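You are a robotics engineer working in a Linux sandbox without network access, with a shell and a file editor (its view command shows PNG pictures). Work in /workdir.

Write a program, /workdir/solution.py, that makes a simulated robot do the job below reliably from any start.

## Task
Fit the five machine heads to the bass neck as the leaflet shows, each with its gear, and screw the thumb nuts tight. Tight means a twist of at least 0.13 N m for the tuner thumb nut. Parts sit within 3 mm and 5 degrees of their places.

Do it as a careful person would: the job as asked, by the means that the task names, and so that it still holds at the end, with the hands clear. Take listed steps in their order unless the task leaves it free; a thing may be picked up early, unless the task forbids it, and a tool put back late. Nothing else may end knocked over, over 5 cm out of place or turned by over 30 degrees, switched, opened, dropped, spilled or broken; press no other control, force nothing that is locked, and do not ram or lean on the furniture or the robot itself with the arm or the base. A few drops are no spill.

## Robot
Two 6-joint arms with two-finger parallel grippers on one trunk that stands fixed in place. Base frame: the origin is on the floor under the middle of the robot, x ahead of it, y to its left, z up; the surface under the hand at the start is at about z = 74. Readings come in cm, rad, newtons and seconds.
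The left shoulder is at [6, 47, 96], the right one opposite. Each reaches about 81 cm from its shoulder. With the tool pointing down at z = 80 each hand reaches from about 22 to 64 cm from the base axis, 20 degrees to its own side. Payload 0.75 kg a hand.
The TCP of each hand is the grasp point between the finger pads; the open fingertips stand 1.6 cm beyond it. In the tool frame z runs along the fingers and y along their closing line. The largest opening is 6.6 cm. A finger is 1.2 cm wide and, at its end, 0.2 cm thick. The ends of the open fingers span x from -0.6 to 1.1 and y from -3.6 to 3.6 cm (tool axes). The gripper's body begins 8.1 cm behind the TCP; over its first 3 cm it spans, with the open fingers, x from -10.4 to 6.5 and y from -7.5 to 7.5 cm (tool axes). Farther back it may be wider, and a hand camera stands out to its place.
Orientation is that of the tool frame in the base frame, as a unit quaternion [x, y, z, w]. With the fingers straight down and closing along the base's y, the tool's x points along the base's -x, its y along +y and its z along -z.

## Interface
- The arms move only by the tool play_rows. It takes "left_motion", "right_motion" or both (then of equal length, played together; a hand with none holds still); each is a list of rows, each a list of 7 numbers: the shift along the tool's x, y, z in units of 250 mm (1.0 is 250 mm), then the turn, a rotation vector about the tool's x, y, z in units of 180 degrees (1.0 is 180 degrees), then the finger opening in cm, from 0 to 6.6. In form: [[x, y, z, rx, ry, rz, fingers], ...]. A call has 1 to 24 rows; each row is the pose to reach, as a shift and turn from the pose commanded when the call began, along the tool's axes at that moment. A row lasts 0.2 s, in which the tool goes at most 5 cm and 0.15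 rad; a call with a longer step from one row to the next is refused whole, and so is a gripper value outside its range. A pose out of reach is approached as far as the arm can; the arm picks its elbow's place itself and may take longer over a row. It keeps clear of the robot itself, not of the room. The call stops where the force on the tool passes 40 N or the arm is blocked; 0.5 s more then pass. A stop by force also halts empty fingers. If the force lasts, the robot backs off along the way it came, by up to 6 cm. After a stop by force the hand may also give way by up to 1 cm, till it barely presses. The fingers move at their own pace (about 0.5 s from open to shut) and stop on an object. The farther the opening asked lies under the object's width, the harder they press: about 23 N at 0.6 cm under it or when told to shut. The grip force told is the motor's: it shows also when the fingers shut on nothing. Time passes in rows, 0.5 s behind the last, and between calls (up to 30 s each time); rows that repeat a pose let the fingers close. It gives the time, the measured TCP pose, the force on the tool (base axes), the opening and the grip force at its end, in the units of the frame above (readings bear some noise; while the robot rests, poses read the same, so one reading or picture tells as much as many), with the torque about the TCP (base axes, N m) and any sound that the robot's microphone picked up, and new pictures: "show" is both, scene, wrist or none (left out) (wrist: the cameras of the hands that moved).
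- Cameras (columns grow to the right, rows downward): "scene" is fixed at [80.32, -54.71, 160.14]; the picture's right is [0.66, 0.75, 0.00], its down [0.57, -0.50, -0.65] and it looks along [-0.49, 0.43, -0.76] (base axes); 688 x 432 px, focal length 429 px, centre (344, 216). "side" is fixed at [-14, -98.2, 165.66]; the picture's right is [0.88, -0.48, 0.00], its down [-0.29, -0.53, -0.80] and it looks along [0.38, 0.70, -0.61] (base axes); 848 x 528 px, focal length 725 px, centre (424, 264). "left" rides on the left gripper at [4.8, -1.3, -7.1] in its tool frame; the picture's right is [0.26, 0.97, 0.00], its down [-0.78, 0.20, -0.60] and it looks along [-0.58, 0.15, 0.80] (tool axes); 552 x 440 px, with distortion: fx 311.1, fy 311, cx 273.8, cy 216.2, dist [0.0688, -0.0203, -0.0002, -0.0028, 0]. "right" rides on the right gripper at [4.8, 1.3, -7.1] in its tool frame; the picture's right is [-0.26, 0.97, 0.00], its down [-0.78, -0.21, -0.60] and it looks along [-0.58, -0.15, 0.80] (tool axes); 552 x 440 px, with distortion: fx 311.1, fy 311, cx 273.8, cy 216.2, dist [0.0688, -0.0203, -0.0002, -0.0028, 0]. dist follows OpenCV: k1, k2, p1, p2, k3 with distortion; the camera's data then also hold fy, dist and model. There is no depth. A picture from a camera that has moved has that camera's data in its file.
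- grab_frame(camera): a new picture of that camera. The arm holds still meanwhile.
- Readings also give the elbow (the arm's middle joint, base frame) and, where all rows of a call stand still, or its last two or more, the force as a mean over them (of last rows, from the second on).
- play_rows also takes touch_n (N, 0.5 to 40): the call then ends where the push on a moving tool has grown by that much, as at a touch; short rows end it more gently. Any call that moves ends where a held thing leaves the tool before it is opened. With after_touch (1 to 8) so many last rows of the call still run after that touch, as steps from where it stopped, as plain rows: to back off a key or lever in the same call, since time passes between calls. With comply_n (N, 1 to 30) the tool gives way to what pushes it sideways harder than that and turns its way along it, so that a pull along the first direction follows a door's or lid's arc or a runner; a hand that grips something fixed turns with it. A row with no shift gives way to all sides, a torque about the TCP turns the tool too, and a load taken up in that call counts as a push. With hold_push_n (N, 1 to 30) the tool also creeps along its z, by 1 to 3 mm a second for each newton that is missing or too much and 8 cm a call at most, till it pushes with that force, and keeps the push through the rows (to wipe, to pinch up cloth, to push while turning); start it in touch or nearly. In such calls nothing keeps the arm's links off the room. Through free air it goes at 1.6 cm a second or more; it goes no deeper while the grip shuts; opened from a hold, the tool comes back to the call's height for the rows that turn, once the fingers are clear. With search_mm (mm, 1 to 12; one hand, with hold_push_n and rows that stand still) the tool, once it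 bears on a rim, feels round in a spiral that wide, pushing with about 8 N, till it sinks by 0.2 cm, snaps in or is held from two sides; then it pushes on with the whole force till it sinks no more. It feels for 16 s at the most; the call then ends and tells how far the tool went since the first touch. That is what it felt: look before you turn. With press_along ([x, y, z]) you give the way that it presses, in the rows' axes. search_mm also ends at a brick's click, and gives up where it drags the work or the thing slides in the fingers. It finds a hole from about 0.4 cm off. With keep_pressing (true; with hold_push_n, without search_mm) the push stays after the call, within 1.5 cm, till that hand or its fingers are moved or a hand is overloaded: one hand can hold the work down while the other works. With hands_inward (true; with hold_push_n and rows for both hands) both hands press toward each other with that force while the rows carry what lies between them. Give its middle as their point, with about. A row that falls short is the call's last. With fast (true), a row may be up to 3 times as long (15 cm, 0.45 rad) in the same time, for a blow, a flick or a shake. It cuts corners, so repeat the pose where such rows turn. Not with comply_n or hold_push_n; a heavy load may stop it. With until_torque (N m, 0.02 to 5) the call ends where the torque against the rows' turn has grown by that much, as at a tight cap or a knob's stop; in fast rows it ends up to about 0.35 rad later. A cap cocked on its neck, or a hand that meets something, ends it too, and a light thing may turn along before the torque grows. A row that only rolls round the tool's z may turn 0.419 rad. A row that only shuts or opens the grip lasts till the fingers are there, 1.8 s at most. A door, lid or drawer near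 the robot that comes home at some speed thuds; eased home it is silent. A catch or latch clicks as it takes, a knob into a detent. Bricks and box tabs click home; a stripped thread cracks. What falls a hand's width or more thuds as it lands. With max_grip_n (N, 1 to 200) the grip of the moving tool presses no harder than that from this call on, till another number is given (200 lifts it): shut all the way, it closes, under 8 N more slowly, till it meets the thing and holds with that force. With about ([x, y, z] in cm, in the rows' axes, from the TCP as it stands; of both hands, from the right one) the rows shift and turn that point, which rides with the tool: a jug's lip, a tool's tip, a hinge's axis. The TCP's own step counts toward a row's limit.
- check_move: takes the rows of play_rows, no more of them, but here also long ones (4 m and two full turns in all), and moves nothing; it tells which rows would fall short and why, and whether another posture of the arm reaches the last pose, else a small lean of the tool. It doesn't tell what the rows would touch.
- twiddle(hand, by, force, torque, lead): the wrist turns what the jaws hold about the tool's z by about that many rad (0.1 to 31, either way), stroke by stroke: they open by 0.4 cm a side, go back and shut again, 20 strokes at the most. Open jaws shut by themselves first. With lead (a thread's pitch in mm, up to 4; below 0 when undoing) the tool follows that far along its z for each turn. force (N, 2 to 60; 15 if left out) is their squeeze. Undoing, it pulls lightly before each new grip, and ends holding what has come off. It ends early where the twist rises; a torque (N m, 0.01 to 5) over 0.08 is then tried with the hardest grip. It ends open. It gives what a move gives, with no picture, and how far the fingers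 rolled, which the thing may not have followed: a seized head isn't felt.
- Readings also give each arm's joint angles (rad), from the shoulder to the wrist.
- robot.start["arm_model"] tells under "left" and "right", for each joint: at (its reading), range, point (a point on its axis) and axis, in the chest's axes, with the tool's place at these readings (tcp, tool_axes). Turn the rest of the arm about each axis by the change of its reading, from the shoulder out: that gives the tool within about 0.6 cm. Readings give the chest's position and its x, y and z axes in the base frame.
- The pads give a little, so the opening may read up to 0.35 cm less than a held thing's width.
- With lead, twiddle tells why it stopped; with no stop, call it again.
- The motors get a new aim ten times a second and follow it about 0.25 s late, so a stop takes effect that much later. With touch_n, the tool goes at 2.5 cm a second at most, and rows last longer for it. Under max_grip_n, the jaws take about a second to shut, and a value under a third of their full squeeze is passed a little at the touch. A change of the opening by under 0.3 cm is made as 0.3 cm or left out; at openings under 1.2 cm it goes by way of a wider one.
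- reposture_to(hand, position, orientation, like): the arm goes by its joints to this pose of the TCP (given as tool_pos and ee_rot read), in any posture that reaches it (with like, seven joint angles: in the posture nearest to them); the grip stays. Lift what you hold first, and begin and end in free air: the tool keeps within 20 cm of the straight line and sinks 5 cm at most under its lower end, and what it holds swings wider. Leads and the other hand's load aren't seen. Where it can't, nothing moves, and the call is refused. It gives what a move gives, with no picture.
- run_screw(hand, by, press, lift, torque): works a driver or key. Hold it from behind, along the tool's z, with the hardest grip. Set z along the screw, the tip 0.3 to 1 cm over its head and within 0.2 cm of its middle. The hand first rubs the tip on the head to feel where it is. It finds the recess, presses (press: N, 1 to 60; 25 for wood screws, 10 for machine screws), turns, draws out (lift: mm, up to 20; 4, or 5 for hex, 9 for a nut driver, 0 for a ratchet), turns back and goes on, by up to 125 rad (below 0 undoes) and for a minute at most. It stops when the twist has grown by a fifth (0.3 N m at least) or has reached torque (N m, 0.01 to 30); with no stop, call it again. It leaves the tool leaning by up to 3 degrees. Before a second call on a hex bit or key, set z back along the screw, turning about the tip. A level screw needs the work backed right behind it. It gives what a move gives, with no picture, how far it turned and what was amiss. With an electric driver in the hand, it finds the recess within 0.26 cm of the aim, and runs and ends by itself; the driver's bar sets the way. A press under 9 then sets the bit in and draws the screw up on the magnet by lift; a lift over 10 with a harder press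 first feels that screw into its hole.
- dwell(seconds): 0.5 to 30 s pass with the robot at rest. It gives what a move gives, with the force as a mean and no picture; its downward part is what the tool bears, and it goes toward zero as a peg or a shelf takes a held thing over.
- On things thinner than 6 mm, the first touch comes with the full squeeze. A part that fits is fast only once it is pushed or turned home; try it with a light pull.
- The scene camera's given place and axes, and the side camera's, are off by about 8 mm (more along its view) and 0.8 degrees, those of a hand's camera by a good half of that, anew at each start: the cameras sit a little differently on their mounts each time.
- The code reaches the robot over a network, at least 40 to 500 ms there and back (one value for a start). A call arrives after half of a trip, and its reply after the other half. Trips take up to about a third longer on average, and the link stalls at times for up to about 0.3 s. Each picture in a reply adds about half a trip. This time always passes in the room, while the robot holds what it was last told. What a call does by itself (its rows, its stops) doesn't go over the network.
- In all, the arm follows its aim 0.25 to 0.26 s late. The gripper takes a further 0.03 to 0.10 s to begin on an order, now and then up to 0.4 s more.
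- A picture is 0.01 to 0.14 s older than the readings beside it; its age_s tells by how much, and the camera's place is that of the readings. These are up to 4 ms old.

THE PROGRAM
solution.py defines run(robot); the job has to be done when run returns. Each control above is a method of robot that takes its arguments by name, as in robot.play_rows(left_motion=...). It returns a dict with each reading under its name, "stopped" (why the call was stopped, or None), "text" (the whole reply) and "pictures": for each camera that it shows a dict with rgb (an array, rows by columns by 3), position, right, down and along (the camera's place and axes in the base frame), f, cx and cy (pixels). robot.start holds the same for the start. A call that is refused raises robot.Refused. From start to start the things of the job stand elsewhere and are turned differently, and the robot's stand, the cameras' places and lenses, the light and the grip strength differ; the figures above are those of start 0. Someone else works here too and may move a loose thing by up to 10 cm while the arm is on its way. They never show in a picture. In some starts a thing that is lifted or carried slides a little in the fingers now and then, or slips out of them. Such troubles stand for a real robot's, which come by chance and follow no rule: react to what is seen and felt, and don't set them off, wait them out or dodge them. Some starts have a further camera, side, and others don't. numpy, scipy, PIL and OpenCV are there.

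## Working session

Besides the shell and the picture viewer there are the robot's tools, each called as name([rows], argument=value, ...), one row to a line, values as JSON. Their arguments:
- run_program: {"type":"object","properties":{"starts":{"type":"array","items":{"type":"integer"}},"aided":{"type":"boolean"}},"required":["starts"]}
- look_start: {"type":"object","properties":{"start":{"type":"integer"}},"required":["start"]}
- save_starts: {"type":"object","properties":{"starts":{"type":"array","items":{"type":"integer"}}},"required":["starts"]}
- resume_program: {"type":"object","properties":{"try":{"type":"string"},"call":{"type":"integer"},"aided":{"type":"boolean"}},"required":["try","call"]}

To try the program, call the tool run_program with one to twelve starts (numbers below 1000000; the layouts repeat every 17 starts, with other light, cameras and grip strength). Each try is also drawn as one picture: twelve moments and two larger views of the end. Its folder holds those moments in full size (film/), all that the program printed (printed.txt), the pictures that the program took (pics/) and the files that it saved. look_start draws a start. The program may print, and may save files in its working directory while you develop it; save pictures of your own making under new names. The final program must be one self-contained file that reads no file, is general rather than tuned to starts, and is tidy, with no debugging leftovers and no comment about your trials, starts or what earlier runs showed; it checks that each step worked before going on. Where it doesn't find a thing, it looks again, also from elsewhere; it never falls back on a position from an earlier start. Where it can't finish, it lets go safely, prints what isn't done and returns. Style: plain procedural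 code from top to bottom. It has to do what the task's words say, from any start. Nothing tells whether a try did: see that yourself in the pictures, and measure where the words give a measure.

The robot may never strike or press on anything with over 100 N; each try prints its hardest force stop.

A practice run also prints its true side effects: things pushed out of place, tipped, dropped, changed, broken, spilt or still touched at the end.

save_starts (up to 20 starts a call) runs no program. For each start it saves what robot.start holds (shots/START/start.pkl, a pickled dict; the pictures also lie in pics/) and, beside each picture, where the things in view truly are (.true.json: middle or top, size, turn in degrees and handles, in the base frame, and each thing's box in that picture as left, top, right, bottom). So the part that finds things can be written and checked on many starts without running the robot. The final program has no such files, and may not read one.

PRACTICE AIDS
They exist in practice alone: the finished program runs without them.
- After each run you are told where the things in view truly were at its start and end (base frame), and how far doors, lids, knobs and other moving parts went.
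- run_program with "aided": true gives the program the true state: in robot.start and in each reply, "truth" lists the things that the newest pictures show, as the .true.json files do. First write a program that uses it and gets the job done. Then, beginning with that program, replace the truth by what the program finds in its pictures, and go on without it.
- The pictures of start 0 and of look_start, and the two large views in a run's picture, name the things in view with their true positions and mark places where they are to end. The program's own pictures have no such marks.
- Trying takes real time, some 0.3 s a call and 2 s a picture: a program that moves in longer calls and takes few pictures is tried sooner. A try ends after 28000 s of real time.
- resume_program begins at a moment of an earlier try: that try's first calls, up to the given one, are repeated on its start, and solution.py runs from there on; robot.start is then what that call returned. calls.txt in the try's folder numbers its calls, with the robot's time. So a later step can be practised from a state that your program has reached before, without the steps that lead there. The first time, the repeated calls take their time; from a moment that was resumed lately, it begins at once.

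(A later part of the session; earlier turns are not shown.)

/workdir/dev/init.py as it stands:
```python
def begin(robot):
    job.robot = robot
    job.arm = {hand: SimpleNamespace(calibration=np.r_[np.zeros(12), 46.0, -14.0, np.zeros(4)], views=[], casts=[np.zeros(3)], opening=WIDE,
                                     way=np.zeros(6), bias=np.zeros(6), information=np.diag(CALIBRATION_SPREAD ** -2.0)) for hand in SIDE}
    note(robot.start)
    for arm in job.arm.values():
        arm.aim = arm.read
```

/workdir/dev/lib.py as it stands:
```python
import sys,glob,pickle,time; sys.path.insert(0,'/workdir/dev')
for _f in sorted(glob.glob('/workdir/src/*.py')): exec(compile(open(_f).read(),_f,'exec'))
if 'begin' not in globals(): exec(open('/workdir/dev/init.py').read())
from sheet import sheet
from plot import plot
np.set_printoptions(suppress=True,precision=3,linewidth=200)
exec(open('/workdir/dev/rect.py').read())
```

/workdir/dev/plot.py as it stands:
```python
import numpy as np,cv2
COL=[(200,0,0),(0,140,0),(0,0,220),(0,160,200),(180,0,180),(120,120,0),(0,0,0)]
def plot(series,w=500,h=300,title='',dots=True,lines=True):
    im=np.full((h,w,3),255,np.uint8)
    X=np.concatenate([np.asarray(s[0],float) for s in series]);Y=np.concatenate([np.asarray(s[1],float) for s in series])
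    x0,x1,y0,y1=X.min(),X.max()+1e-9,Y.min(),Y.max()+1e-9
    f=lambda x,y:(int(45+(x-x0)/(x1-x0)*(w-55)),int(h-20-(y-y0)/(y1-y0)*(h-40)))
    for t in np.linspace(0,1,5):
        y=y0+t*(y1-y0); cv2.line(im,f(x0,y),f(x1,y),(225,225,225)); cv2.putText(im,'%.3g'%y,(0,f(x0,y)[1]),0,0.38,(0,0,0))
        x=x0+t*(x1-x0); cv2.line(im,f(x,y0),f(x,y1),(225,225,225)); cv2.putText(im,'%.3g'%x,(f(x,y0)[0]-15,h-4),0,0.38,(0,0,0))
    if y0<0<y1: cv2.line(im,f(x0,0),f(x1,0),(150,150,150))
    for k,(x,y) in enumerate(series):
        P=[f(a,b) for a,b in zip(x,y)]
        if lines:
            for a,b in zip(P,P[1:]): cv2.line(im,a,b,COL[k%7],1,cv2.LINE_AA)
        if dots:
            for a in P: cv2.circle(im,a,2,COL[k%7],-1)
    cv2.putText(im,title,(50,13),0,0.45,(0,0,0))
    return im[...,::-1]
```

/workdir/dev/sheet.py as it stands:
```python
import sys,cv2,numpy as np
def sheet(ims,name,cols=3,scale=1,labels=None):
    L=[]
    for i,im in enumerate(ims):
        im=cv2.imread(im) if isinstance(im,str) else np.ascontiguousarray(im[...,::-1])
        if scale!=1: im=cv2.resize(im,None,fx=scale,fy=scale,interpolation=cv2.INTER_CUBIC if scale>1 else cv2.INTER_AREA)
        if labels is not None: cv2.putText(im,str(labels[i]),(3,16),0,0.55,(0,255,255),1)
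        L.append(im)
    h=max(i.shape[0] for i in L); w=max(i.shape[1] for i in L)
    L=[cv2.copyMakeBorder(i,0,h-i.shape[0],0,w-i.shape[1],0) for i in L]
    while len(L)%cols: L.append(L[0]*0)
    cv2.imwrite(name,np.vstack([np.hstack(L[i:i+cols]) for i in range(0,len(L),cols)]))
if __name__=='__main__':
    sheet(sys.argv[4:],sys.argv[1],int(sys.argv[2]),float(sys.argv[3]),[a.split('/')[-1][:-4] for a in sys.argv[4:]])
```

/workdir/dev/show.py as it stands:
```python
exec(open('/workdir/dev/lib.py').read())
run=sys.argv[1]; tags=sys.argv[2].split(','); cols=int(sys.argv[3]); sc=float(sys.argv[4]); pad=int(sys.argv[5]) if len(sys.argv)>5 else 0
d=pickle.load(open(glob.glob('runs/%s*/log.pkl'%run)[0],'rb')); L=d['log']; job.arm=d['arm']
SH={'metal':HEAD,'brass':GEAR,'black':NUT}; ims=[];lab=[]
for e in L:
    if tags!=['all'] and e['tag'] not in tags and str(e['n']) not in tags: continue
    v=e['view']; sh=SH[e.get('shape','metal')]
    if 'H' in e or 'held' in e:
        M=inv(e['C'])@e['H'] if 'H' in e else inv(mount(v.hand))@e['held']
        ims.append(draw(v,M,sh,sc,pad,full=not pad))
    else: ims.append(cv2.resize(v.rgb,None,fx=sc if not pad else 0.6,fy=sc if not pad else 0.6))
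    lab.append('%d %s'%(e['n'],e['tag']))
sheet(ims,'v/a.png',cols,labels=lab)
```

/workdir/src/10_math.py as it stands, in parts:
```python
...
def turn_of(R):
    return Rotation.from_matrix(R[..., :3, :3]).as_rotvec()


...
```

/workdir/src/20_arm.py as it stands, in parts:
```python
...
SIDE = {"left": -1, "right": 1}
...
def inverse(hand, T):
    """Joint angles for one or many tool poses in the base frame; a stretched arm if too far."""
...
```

resume_program(try="020_start9", call=376)

```text
start 9: the program ran to its end; ended at 990 s after 216 calls; force stops 0; side effects: none; picture: runs/021_start9/film.png
truly, at the start (base frame, cm): machine head middle [62.2, 44.7, 75.2], turned 29.0 degrees; tuner gear middle [41.9, -16.0, 76.4], turned -90.0 degrees; machine head middle [57.4, 28.2, 77.9], turned -90.0 degrees; tuner gear middle [41.9, -21.6, 76.4], turned -90.0 degrees; machine head middle [57.4, 21.0, 77.9], turned -90.0 degrees; tuner gear middle [41.9, -27.2, 76.4], turned -90.0 degrees; machine head middle [44.0, 46.0, 75.2], turned 58.0 degrees; tuner gear middle [41.9, -32.8, 76.4], turned -90.0 degrees; machine head middle [40.8, 21.9, 76.5], turned -149.0 degrees; tuner gear middle [41.9, -38.4, 76.4], turned -90.0 degrees; tuner thumb nut middle [59.9, -5.3, 75.8], turned -117.0 degrees; tuner thumb nut middle [43.1, -10.2, 75.8], turned -81.0 degrees; tuner thumb nut middle [41.3, -2.0, 75.8], turned 147.0 degrees; tuner thumb nut middle [56.3, -27.4, 75.8], turned -75.0 degrees; tuner thumb nut middle [37.8, -45.0, 75.8], turned 66.0 degrees; neck work board middle [48.1, -12.5, 76.3], turned -90.0 degrees
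truly, at the end (base frame, cm): machine head middle [62.2, 44.7, 75.2], turned 29.0 degrees; tuner gear middle [49.9, 8.5, 79.7], turned -87.0 degrees; machine head middle [57.4, 28.2, 77.9], turned -90.0 degrees; tuner gear middle [42.0, -21.7, 76.4], turned -88.0 degrees; machine head middle [47.3, 7.3, 78.4], turned -87.0 degrees; tuner gear middle [41.9, -27.3, 76.4], turned -90.0 degrees; machine head middle [44.0, 46.0, 75.2], turned 58.0 degrees; tuner gear middle [41.9, -32.9, 76.4], turned -90.0 degrees; machine head middle [40.8, 21.8, 76.5], turned -149.0 degrees; tuner gear middle [41.9, -38.5, 76.4], turned -90.0 degrees; tuner thumb nut middle [59.9, -5.4, 75.8], turned -117.0 degrees; tuner thumb nut middle [43.1, -10.3, 75.8], turned -81.0 degrees; tuner thumb nut middle [49.9, 8.5, 80.6], turned 166.0 degrees; tuner thumb nut middle [56.3, -27.5, 75.8], turned -75.0 degrees; tuner thumb nut middle [37.8, -45.1, 75.8], turned 66.0 degrees; neck work board middle [48.1, -12.6, 76.3], turned -90.0 degrees
[-1.805 -2.592  0.678  0.097  1.144  0.094] dq [ -1. -30.   5.  61.   8. -54.]  [ 0.23 -0.09  0.85] 0.75
459 13 w 1.62 1.60 tau [-1.432 -2.298  0.776  0.322  1.     0.205] dq [ -2. -34.  10.  65.   2. -65.]  [ 0.25 -0.12  0.83] 0.8
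467 14 w 1.62 1.60 tau [-0.787 -2.475  0.693  0.361  0.984  0.182] dq [ -4. -37.  17.  67.  -8. -70.]  [ 0.24 -0.1   0.84] 0.79
475 15 w 1.62 1.62 tau [-1.331 -3.031  0.544  0.274  1.12   0.178] dq [ -3. -34.  10.  74.  -1. -77.]  [ 0.27 -0.1   0.82] 0.78
483 16 w 1.62 1.62 tau [-1.431 -2.094  0.938  0.336  1.091  0.195] dq [ -2. -35.  13.  55.   1. -55.]  [ 0.25 -0.11  0.8 ] 0.65
491 17 w 1.62 1.62 tau [-1.245 -2.481  1.075  0.464  1.295  0.254] dq [ -2. -33.   5.  62.   7. -64.]  [ 0.25 -0.09  0.8 ] 0.72
499 18 w 1.62 1.54 tau [-1.886 -2.911  0.181 -0.297  1.084 -0.117] dq [ -4. -36.  18.  73.  -4. -55.]  [ 0.23 -0.1   0.79] 0.76
507 19 w 1.62 1.54 tau [-0.72  -2.986  0.26  -0.091  0.849 -0.081] dq [ -4. -32.   8.  80.   3. -68.]  [ 0.23 -0.1   0.8 ] 0.68
515 20 w 1.57 1.60 tau [-1.949 -3.064  0.404  0.134  1.193  0.151] dq [ -4. -36.  14.  74.   3. -69.]  [ 0.2  -0.16  0.78] 0.65
523 21 w 1.68 1.65 tau [-1.3   -2.089  0.96   0.372  1.057  0.169] dq [ -1. -34.   8.  62.   7. -59.]  [ 0.18 -0.19  0.8 ] 0.66
531 22 w 1.68 1.57 tau [-1.821 -2.251  0.894  0.08   1.177  0.013] dq [ -2. -36.  14.  61.  -1. -57.]  [ 0.13 -0.24  0.79] 0.64
539 23 w 1.68 1.48 tau [-1.389 -2.856  0.503  0.185  1.02   0.125] dq [ -3. -35.  10.  69.   2. -67.]  [ 0.08 -0.26  0.79] 0.65
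547 24 w 1.65 0.00 tau [ 0.219 -0.483  0.051  0.056  0.153  0.052] dq [0. 0. 0. 0. 0. 0.] stopped in row 6 (right hand): the held thing left the tool; the commanded pose is now the measured one [-0.07 -0.22  0.78] 0.68
555 25 w 0.00 0.00 tau [-1.47  -0.809  2.24   0.087  1.969 -0.044] dq [  6.  18. -24.  -9.  12.  12.]  [-0.08 -0.27  0.81] 0.67
563 26 w 0.00 0.00 tau [-1.415 -0.944  1.962  0.075  1.835 -0.022] dq [  7.  16. -15. -18.   9.  24.]  [-0.12 -0.28  0.82] 0.65
571 27 w 0.00 0.00 tau [-2.212 -1.645  1.479 -0.127  1.828 -0.066] dq [  4.  18. -10. -12.   6.  20.]  [-0.1  -0.29  0.81] 0.65
579 28 w 0.00 0.00 tau [-2.019 -2.867  0.643 -0.215  1.565 -0.053] dq [  7.  21. -13. -10.  13.  18.]  [-0.11 -0.27  0.8 ] 0.67
587 29 w 1.46 0.00 tau [ 1.385 -0.024  0.17   0.114  0.136  0.01 ] dq [0. 0. 0. 0. 0. 0.] stopped in row 4 (right hand): the held thing left the tool; the commanded pose is now the measured one [-0.09 -0.24  0.81] 0.7
checkpoint turned call 592 clock 990.1
```

```bash
cd /workdir && head -14 runs/021_start9/printed.txt | cut -c1-220; rm -f v/a.png; python3 dev/show.py 021 shut,end 6 1.2 70
```

```text
378 0 w 1.62 1.62 tau [-0.813 -2.525  0.834  0.422  0.973  0.196] dq [ -5. -38.  15.  64.  -3. -68.]  [ 0.23 -0.03  1.  ] 0.86
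384 1 w 1.62 1.62 tau [-0.838 -2.057  1.391  0.647  1.25   0.284] dq [ -4. -37.  12.  64.  -2. -71.]  [ 0.23 -0.03  0.96] 0.81
390 2 w 1.62 1.62 tau [-0.971 -2.764  0.441  0.235  0.863  0.149] dq [ -3. -36.  12.  64.   5. -61.]  [ 0.26 -0.04  0.97] 0.79
396 3 w 1.62 1.62 tau [-1.341 -2.902  0.403  0.224  0.988  0.181] dq [ -2. -36.  13.  65.   4. -66.]  [ 0.24 -0.05  0.95] 0.83
402 4 w 1.62 1.62 tau [-0.644 -2.508  0.671  0.183  0.877  0.046] dq [ -1. -35.  16.  58.   3. -48.]  [ 0.26 -0.04  0.93] 0.77
408 5 w 1.62 1.62 tau [-1.137 -2.745  1.147  0.453  1.391  0.239] dq [ -4. -36.  12.  73.  -1. -74.]  [ 0.25 -0.06  0.92] 0.86
414 6 w 1.62 1.62 tau [-1.572 -2.923  0.727  0.379  1.303  0.291] dq [ -3. -36.  11.  63.  -3. -68.]  [ 0.24 -0.1   0.93] 0.7
420 7 w 1.62 1.62 tau [-1.788 -2.252  0.846  0.251  1.114  0.176] dq [ -2. -33.   5.  68.   7. -71.]  [ 0.24 -0.07  0.89] 0.8
426 8 w 1.62 1.62 tau [-1.247 -1.794  1.194  0.271  1.145  0.074] dq [ -2. -33.   7.  65.   7. -62.]  [ 0.21 -0.09  0.91] 0.72
432 9 w 1.62 1.62 tau [-1.032 -3.203  0.182  0.256  0.84   0.189] dq [ -4. -35.   7.  78.   6. -81.]  [ 0.2  -0.07  0.9 ] 0.74
438 10 w 1.62 1.62 tau [-1.299 -2.168  1.352  0.559  1.444  0.303] dq [ -3. -35.   9.  57.  -2. -62.]  [ 0.24 -0.11  0.86] 0.77
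444 11 w 1.62 1.62 tau [-1.282 -2.76   0.304  0.077  0.829  0.068] dq [ -3. -36.  16.  67.  -1. -63.]  [ 0.22 -0.07  0.86] 0.83
451 12 w 1.62 1.62 tau [-1.805 -2.592  0.678  0.097  1.144  0.094] dq [ -1. -30.   5.  61.   8. -54.]  [ 0.23 -0.09  0.85] 0.75
459 13 w 1.62 1.60 tau [-1.432 -2.298  0.776  0.322  1.     0.205] dq [ -2. -34.  10.  65.   2. -65.]  [ 0.25 -0.12  0.83] 0.8
```

View /workdir/v/a.png

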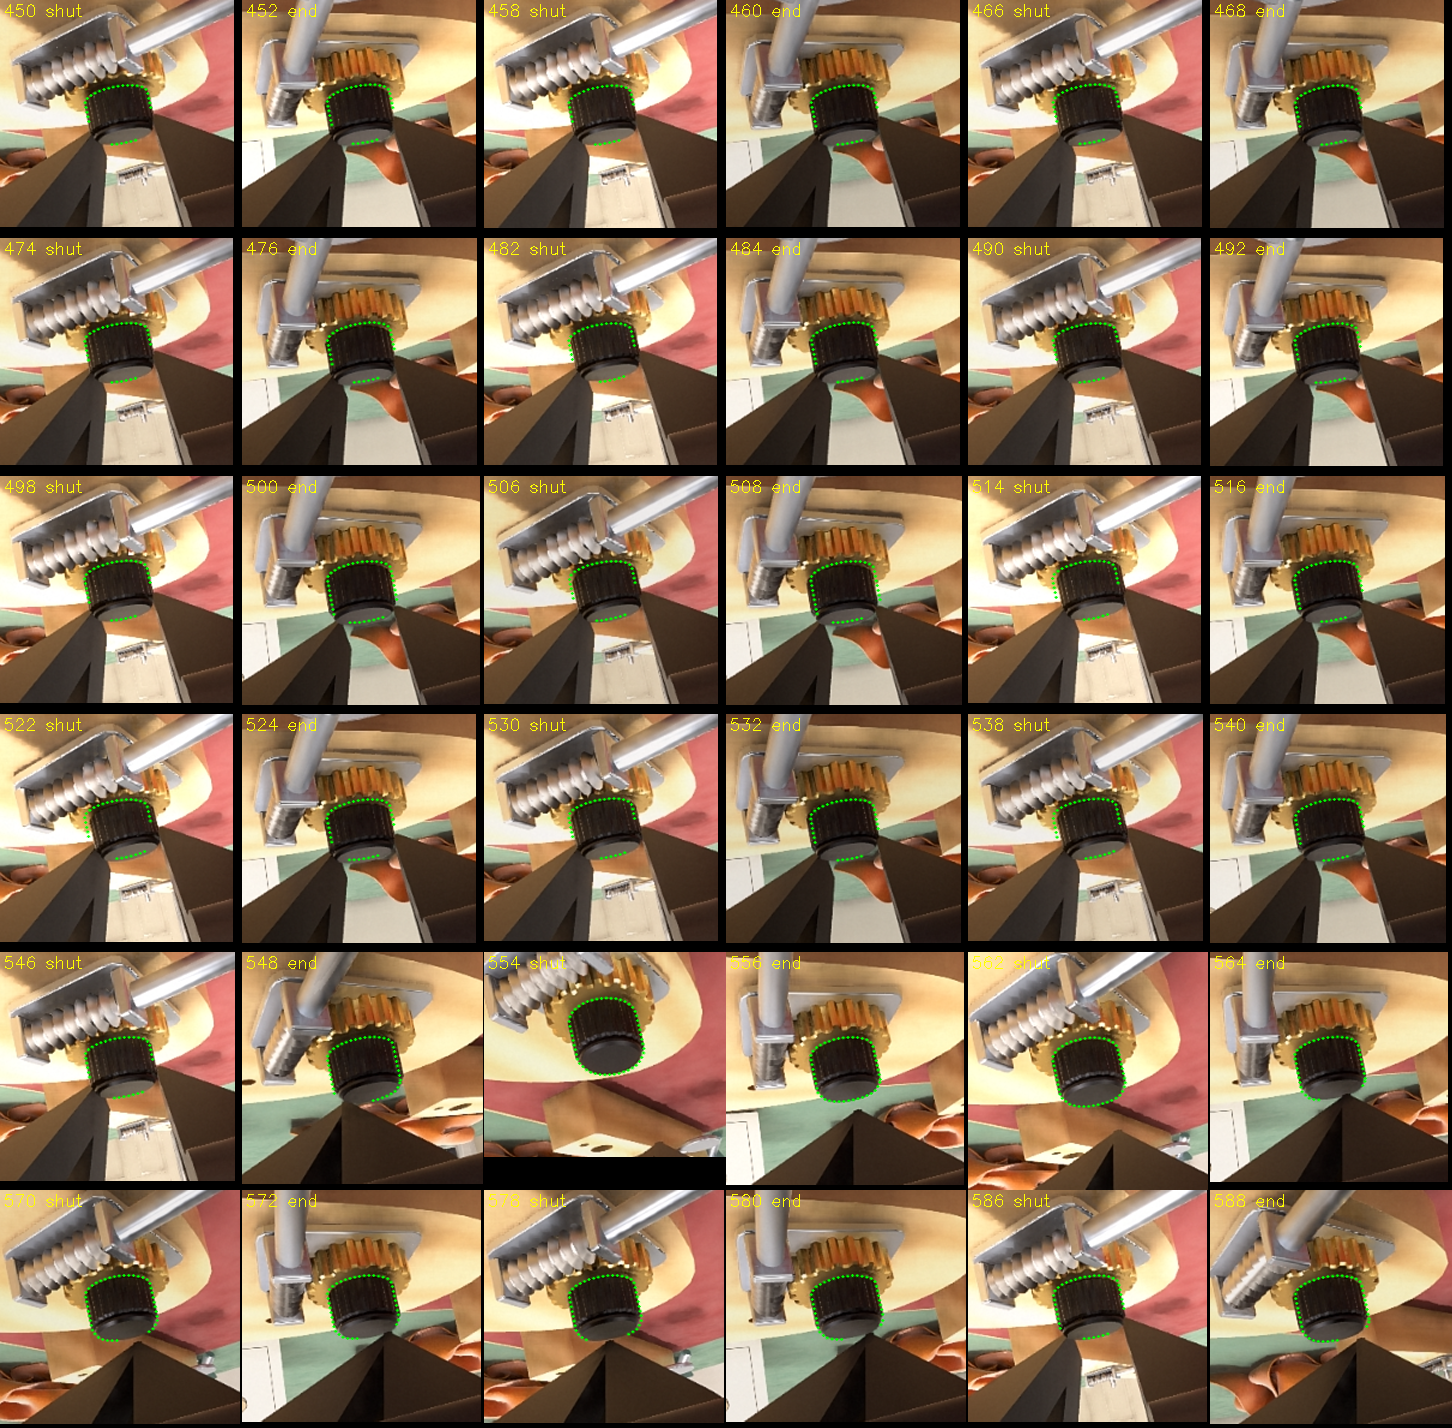

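```bash
cd /workdir && cat > /tmp/a.py <<'E'
exec(open('/workdir/dev/lib.py').read())
for p in ['010_start9/cp_cal','011_start9/cp_held','016_start9/cp_in','016_start9/cp_seated','018_start9/cp_nut','019_start9/cp_on','020_start9/cp_under','020_start9/cp_turned','021_start9/cp_turned']:
    d=pickle.load(open('runs/%s.pkl'%p,'rb'))['job']
    for h in SIDE:
        a=d['arm'][h]
        print(p,h,'q',a.q.round(2),'dq',(1000*(inverse(h,a.aim)-a.q)).round(0),'bias',(1000*getattr(a,'bias',np.zeros(6))).round(0),'dp',(a.aim[:3,3]-a.read[:3,3]).round(2),np.degrees(turn_of(a.aim[:3,:3]@a.read[:3,:3].T)).round(1))
E
python3 /tmp/a.py; sed -n '195,215p' runs/020_start9/calls.txt | cut -c1-250; ls runs/020_start9
```

```text
010_start9/cp_cal left q [-0.13  0.1   2.05  0.82  0.9   2.09] dq [ -0. -14.   2. -14.   2.  18.] bias [0. 0. 0. 0. 0. 0.] dp [-0.17  0.12  0.34] [0.4 0.  0.3]
010_start9/cp_cal right q [ 0.2  -0.49  2.23  0.03  1.38 -0.09] dq [ 7. -2. -3. -5.  6. 12.] bias [0. 0. 0. 0. 0. 0.] dp [-0.08  0.04  0.12] [-0.3  0.  -0.2]
011_start9/cp_held left q [ 0.79  0.89  0.78 -0.18  1.36  0.86] dq [ 4. 14.  9. -3. -4.  5.] bias [0. 0. 0. 0. 0. 0.] dp [-0.31  0.03 -1.11] [0.8 0.7 0. ]
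011_start9/cp_held right q [ 0.2  -0.49  2.23  0.02  1.38 -0.09] dq [ 6. -1. -2. -3.  5.  9.] bias [0. 0. 0. 0. 0. 0.] dp [-0.07  0.06  0.1 ] [-0.2  0.1 -0.1]
016_start9/cp_in left q [ 0.78  0.95  0.87 -0.18  1.22  0.88] dq [11. 21.  6.  4. -9. 11.] bias [ 6.  4.  2.  5. -4.  7.] dp [-0.71 -0.33 -1.42] [ 0.5  0.9 -0. ]
016_start9/cp_in right q [ 0.2  -0.49  2.23  0.02  1.38 -0.09] dq [ 6.  0. -3. -3.  6.  9.] bias [0. 0. 0. 0. 0. 0.] dp [-0.07  0.06  0.09] [-0.2  0.2 -0.1]
016_start9/cp_seated left q [ 0.84  0.67  1.4  -0.12  0.76  1.54] dq [ 8. 18. -8.  9. -1.  3.] bias [ 4.  4. -5. 10. -1. -2.] dp [-0.4  -0.43 -0.74] [ 0.   0.7 -0.1]
016_start9/cp_seated right q [ 0.2  -0.49  2.23  0.02  1.38 -0.09] dq [ 6.  0. -3. -3.  6.  9.] bias [0. 0. 0. 0. 0. 0.] dp [-0.07  0.06  0.09] [-0.2  0.2 -0.1]
018_start9/cp_nut left q [0.65 0.37 1.91 2.5  0.15 0.62] dq [ 7.  9. -3. 17. -6. -8.] bias [ 7.  8. -2.  5. -9.  1.] dp [-0.18 -0.25 -0.45] [0.2 0.6 0.1]
018_start9/cp_nut right q [ 0.92  0.67  1.7  -0.16  0.1  -3.04] dq [  -5.  -65.    5.  360.   29. 5921.] bias [  -0.  -44.    2.  341.   22. -344.] dp [-0.21  0.67  3.14] [2.5 0.3 1.5]
019_start9/cp_on left q [ 0.66  0.5   1.84  0.65  0.24 -0.81] dq [  8.  13.  -0. -16.  -2.  21.] bias [ 5.  5. -3.  0. -4.  6.] dp [-0.36 -0.12 -0.68] [ 0.5  0.6 -0. ]
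019_start9/cp_on right q [0.84 1.15 0.58 0.32 0.85 2.49] dq [  1. -19.  -4.  47.  30. -30.] bias [ -3. -35. -21.  37.  43. -18.] dp [-0.73  0.47  1.44] [1.3 1.3 1.6]
020_start9/cp_under left q [ 0.66  0.5   1.84  0.65  0.25 -0.81] dq [  8.  11.   1. -15.  -4.  22.] bias [ 5.  5. -3.  0. -4.  6.] dp [-0.34 -0.12 -0.62] [0.4 0.6 0.1]
020_start9/cp_under right q [ 0.83  1.03  0.91  0.65  0.51 -0.95] dq [  4. -26.  -5.  37.  37. -23.] bias [ -1. -39.  -4.  37.  39. -21.] dp [-0.7   0.65  1.93] [1.5 0.8 1.6]
020_start9/cp_turned left q [ 0.66  0.5   1.85  0.65  0.24 -0.81] dq [ 10.   9.  -3. -14.  -1.  24.] bias [ 5.  5. -3.  0. -4.  6.] dp [-0.35 -0.33 -0.4 ] [ 0.2  0.5 -0. ]
020_start9/cp_turned right q [ 0.82  1.03  0.9   0.66  0.52 -0.96] dq [ -3. -27. -12.  27.  36. -12.] bias [  0. -39. -15.  26.  41. -10.] dp [-0.13  0.39  2.24] [1.6 0.5 0.9]
021_start9/cp_turned left q [ 0.66  0.5   1.85  0.67  0.24 -0.83] dq [ 11.   9.  -3. -30.   1.  41.] bias [ 5.  5. -3.  0. -4.  6.] dp [-0.38 -0.31 -0.41] [0.3 0.6 0.1]
021_start9/cp_turned right q [ 0.83  1.03  0.92  0.67  0.5  -0.96] dq [ -4.  12. -12.  -4.   4.   2.] bias [ 1. -4. -7.  2. -1.  0.] dp [ 0.27 -0.14 -0.41] [-0.2  0.1 -0.1]
195 369.9 s play_rows
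196 371.2 s play_rows
197 373.9 s play_rows
198 374.8 s play_rows
199 380.6 s play_rows
200 383.3 s play_rows
201 385.8 s play_rows
202 387.4 s play_rows
203 388.9 s play_rows
204 390.5 s play_rows
205 391.6 s play_rows
206 392.4 s play_rows
207 394.2 s play_rows
208 396.7 s play_rows
209 397.8 s play_rows
210 399.2 s play_rows
211 401.5 s play_rows
212 402.4 s play_rows
213 403.4 s play_rows
214 405.1 s play_rows
215 407.6 s play_rows
calls.txt
cp_turned.pkl
cp_under.pkl
film
film.png
log.pkl
pics
printed.txt
solution.py
```

```bash
cd /workdir && python3 - <<'E'
import pickle,json
s=pickle.load(open('shots/0/start.pkl','rb'))
print([k for k in s])
m=s['arm_model']['right']
print(m.keys() if isinstance(m,dict) else type(m))
for j in m['joints'] if 'joints' in m else m: print(j)
E
cat dev/rect.py dev/sheet.py dev/build.py; ls runs/020_start9/pics | head -5; ls runs/*/pics | wc -l; df -h /workdir | tail -1
```

```text
['stopped', 'text', 'clock', 'left_tool_pos', 'left_ee_rot', 'left_contact_force', 'left_moment', 'left_width', 'left_grip_force', 'left_joint angles', 'left_elbow', 'right_tool_pos', 'right_ee_rot', 'right_contact_force', 'right_moment', 'right_width', 'right_grip_force', 'right_joint angles', 'right_elbow', 'chest position', 'chest axes', 'pictures', 'arm_model']
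dict_keys(['at', 'range', 'point', 'axis', 'slides', 'tcp', 'tool_axes'])
at
range
point
axis
slides
tcp
tool_axes
def rectify(view,C,T,u,v,ur,vr,off=(0,0,0),res=40,grid=1.0,gain=1.0):
    """picture on the plane through off spanned by u,v of frame T"""
    a=np.arange(ur[0],ur[1],1/res); b=np.arange(vr[0],vr[1],1/res)
    P=np.array(off,float)+a[None,:,None]*np.array(u,float)+b[:,None,None]*np.array(v,float)
    px=project(view,apply(inv(C)@T,P.reshape(-1,3))).reshape(len(b),len(a),2).astype(np.float32)
    im=cv2.remap(view.rgb,px[...,0],px[...,1],cv2.INTER_CUBIC)
    im=(255*(im/255.)**(1/gain)).astype(np.uint8)
    if grid:
        ov=im.copy()
        for x in np.arange(np.ceil(ur[0]/grid)*grid,ur[1],grid):
            X=int(round((x-ur[0])*res)); cv2.line(ov,(X,0),(X,len(b)),(0,255,0) if abs(x)>1e-6 else (255,0,0)); cv2.putText(im,'%g'%x,(X+2,len(b)-4),0,0.4,(255,255,0)); cv2.putText(ov,'%g'%x,(X+2,len(b)-4),0,0.4,(255,255,0))
        for y in np.arange(np.ceil(vr[0]/grid)*grid,vr[1],grid):
            Y=int(round((y-vr[0])*res)); cv2.line(ov,(0,Y),(len(a),Y),(0,255,0) if abs(y)>1e-6 else (255,0,0)); cv2.putText(im,'%g'%y,(2,Y-2),0,0.4,(255,255,0)); cv2.putText(ov,'%g'%y,(2,Y-2),0,0.4,(255,255,0))
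        im=cv2.addWeighted(im,0.65,ov,0.35,0)
    return im
def draw(view,M,shape,scale=3,pad=15,label=None,full=False):
    _,px,_=outline(view,M,shape,4)
    if full or not len(px): lo=np.zeros(2,int); hi=np.array([552,440])
    else: lo=np.maximum(px.min(0).astype(int)-pad,0); hi=px.max(0).astype(int)+pad
    im=cv2.resize(view.rgb[lo[1]:hi[1],lo[0]:hi[0]],None,fx=scale,fy=scale,interpolation=cv2.INTER_CUBIC)
    for p in px: cv2.circle(im,tuple(((p-lo+0.5)*scale*16-8).astype(int)),14,(0,255,0),-1,cv2.LINE_AA,4)
    return im
import sys,cv2,numpy as np
def sheet(ims,name,cols=3,scale=1,labels=None):
    L=[]
    for i,im in enumerate(ims):
        im=cv2.imread(im) if isinstance(im,str) else np.ascontiguousarray(im[...,::-1])
        if scale!=1: im=cv2.resize(im,None,fx=scale,fy=scale,interpolation=cv2.INTER_CUBIC if scale>1 else cv2.INTER_AREA)
        if labels is not None: cv2.putText(im,str(labels[i]),(3,16),0,0.55,(0,255,255),1)
        L.append(im)
    h=max(i.shape[0] for i in L); w=max(i.shape[1] for i in L)
    L=[cv2.copyMakeBorder(i,0,h-i.shape[0],0,w-i.shape[1],0) for i in L]
    while len(L)%cols: L.append(L[0]*0)
    cv2.imwrite(name,np.vstack([np.hstack(L[i:i+cols]) for i in range(0,len(L),cols)]))
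if __name__=='__main__':
    sheet(sys.argv[4:],sys.argv[1],int(sys.argv[2]),float(sys.argv[3]),[a.split('/')[-1][:-4] for a in sys.argv[4:]])
import sys,glob
parts=[open(f).read() for f in sorted(glob.glob('/workdir/src/*.py'))]
txt=''.join(parts)
if len(sys.argv)>1:
    if 'def begin(' not in txt: txt+=open('/workdir/dev/init.py').read()
    txt+='\n'+open('/workdir/dev/tools.py').read()
    for f in sys.argv[1:]: txt+='\n'+open(f).read()
open('/workdir/solution.py','w').write(txt.rstrip()+'\n')
compile(txt,'solution.py','exec')
238_left.json
238_left.png
244_left.json
244_left.png
252_right.json
1045
/dev/vda        252G  2.5G   79G   4% /
```

```bash
cd /workdir && python3 - <<'E'
import pickle,json
s=pickle.load(open('shots/0/start.pkl','rb'))
for h in ('right','left'):
    m=s['arm_model'][h]
    for k in ('at','range','axis'): print(k,m[k])
print(s['right_joint angles'],s['left_joint angles'])
E
python3 - <<'E'
import json,glob
for k in range(17):
    f=glob.glob('/workdir/shots/%d/pics/*scene.true.json'%k)
    d=json.load(open(f[0]))
    if k==0: print(type(d), str(d)[:900])
E
```

```text
at [0.70651, 0.12881, 0.0, 1.55107, 0.0007, 1.48231, 0.7011]
range [[-3.05433, 3.05433], [-1.81514, 1.22173], [0.0, 0.0], [0.03491, 3.10669], [-3.05433, 3.05433], [-1.8326, 2.19911], [-3.05433, 3.05433]]
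axis [[0.0, 0.0, 1.0], [-0.6492, 0.7606, 0.0], [0.0, 0.0, 0.0], [-0.6492, 0.7606, 0.0], [0.7561, 0.6453, -0.109], [-0.6491, 0.7607, 0.0007], [-0.0162, -0.0128, -0.9998]]
at [0.92694, 0.39706, 0.0, 1.16832, 0.0007, 1.59925, 0.9231]
range [[-3.05433, 3.05433], [-1.81514, 1.22173], [0.0, 0.0], [0.03491, 3.10669], [-3.05433, 3.05433], [-1.8326, 2.19911], [-3.05433, 3.05433]]
axis [[0.0, 0.0, -1.0], [0.7998, 0.6003, 0.0], [0.0, 0.0, 0.0], [0.7998, 0.6003, 0.0], [-0.6003, 0.7997, -0.0054], [0.7998, 0.6003, -0.0007], [0.0144, -0.018, 0.9997]]
[0.707, 0.129, 0.0, 1.552, 0.0, 1.482, 0.702] [0.927, 0.396, 0.0, 1.168, 0.0, 1.599, 0.923]
<class 'dict'> {'time_s': 0.0, 'things': [{'name': 'machine head', 'centre': [43.2, 39.9, 75.2], 'size': [5.1, 8.4, 4.8], 'yaw': 135.0, 'tilt': 58, 'foot_top_z': [71.3, 79.0], 'box': [490, 160, 520, 177]}, {'name': 'tuner gear', 'centre': [36.9, -21.0, 76.4], 'size': [2.7, 2.7, 0.7], 'yaw': -90.0, 'tilt': 0, 'foot_top_z': [76.1, 76.8], 'box': [325, 263, 337, 274]}, {'name': 'machine head', 'centre': [50.1, 26.8, 76.5], 'size': [5.1, 8.4, 4.8], 'yaw': 110.0, 'tilt': 58, 'foot_top_z': [72.6, 80.3], 'box': [485, 189, 518, 207]}, {'name': 'tuner gear', 'centre': [36.9, -26.6, 76.4], 'size': [2.7, 2.7, 0.7], 'yaw': -90.0, 'tilt': 0, 'foot_top_z': [76.1, 76.8], 'box': [306, 276, 319, 288]}, {'name': 'machine head', 'centre': [34.9, 2.4, 76.5], 'size': [5.1, 8.4, 4.8], 'yaw': -120.0, 'tilt': 58, 'foot_top_z': [72.6, 80.3], 'box': [380, 201, 410, 229]}, {'name': 'tuner gear', 'centre': [36.9, -32.2, 76.4], 'si
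```

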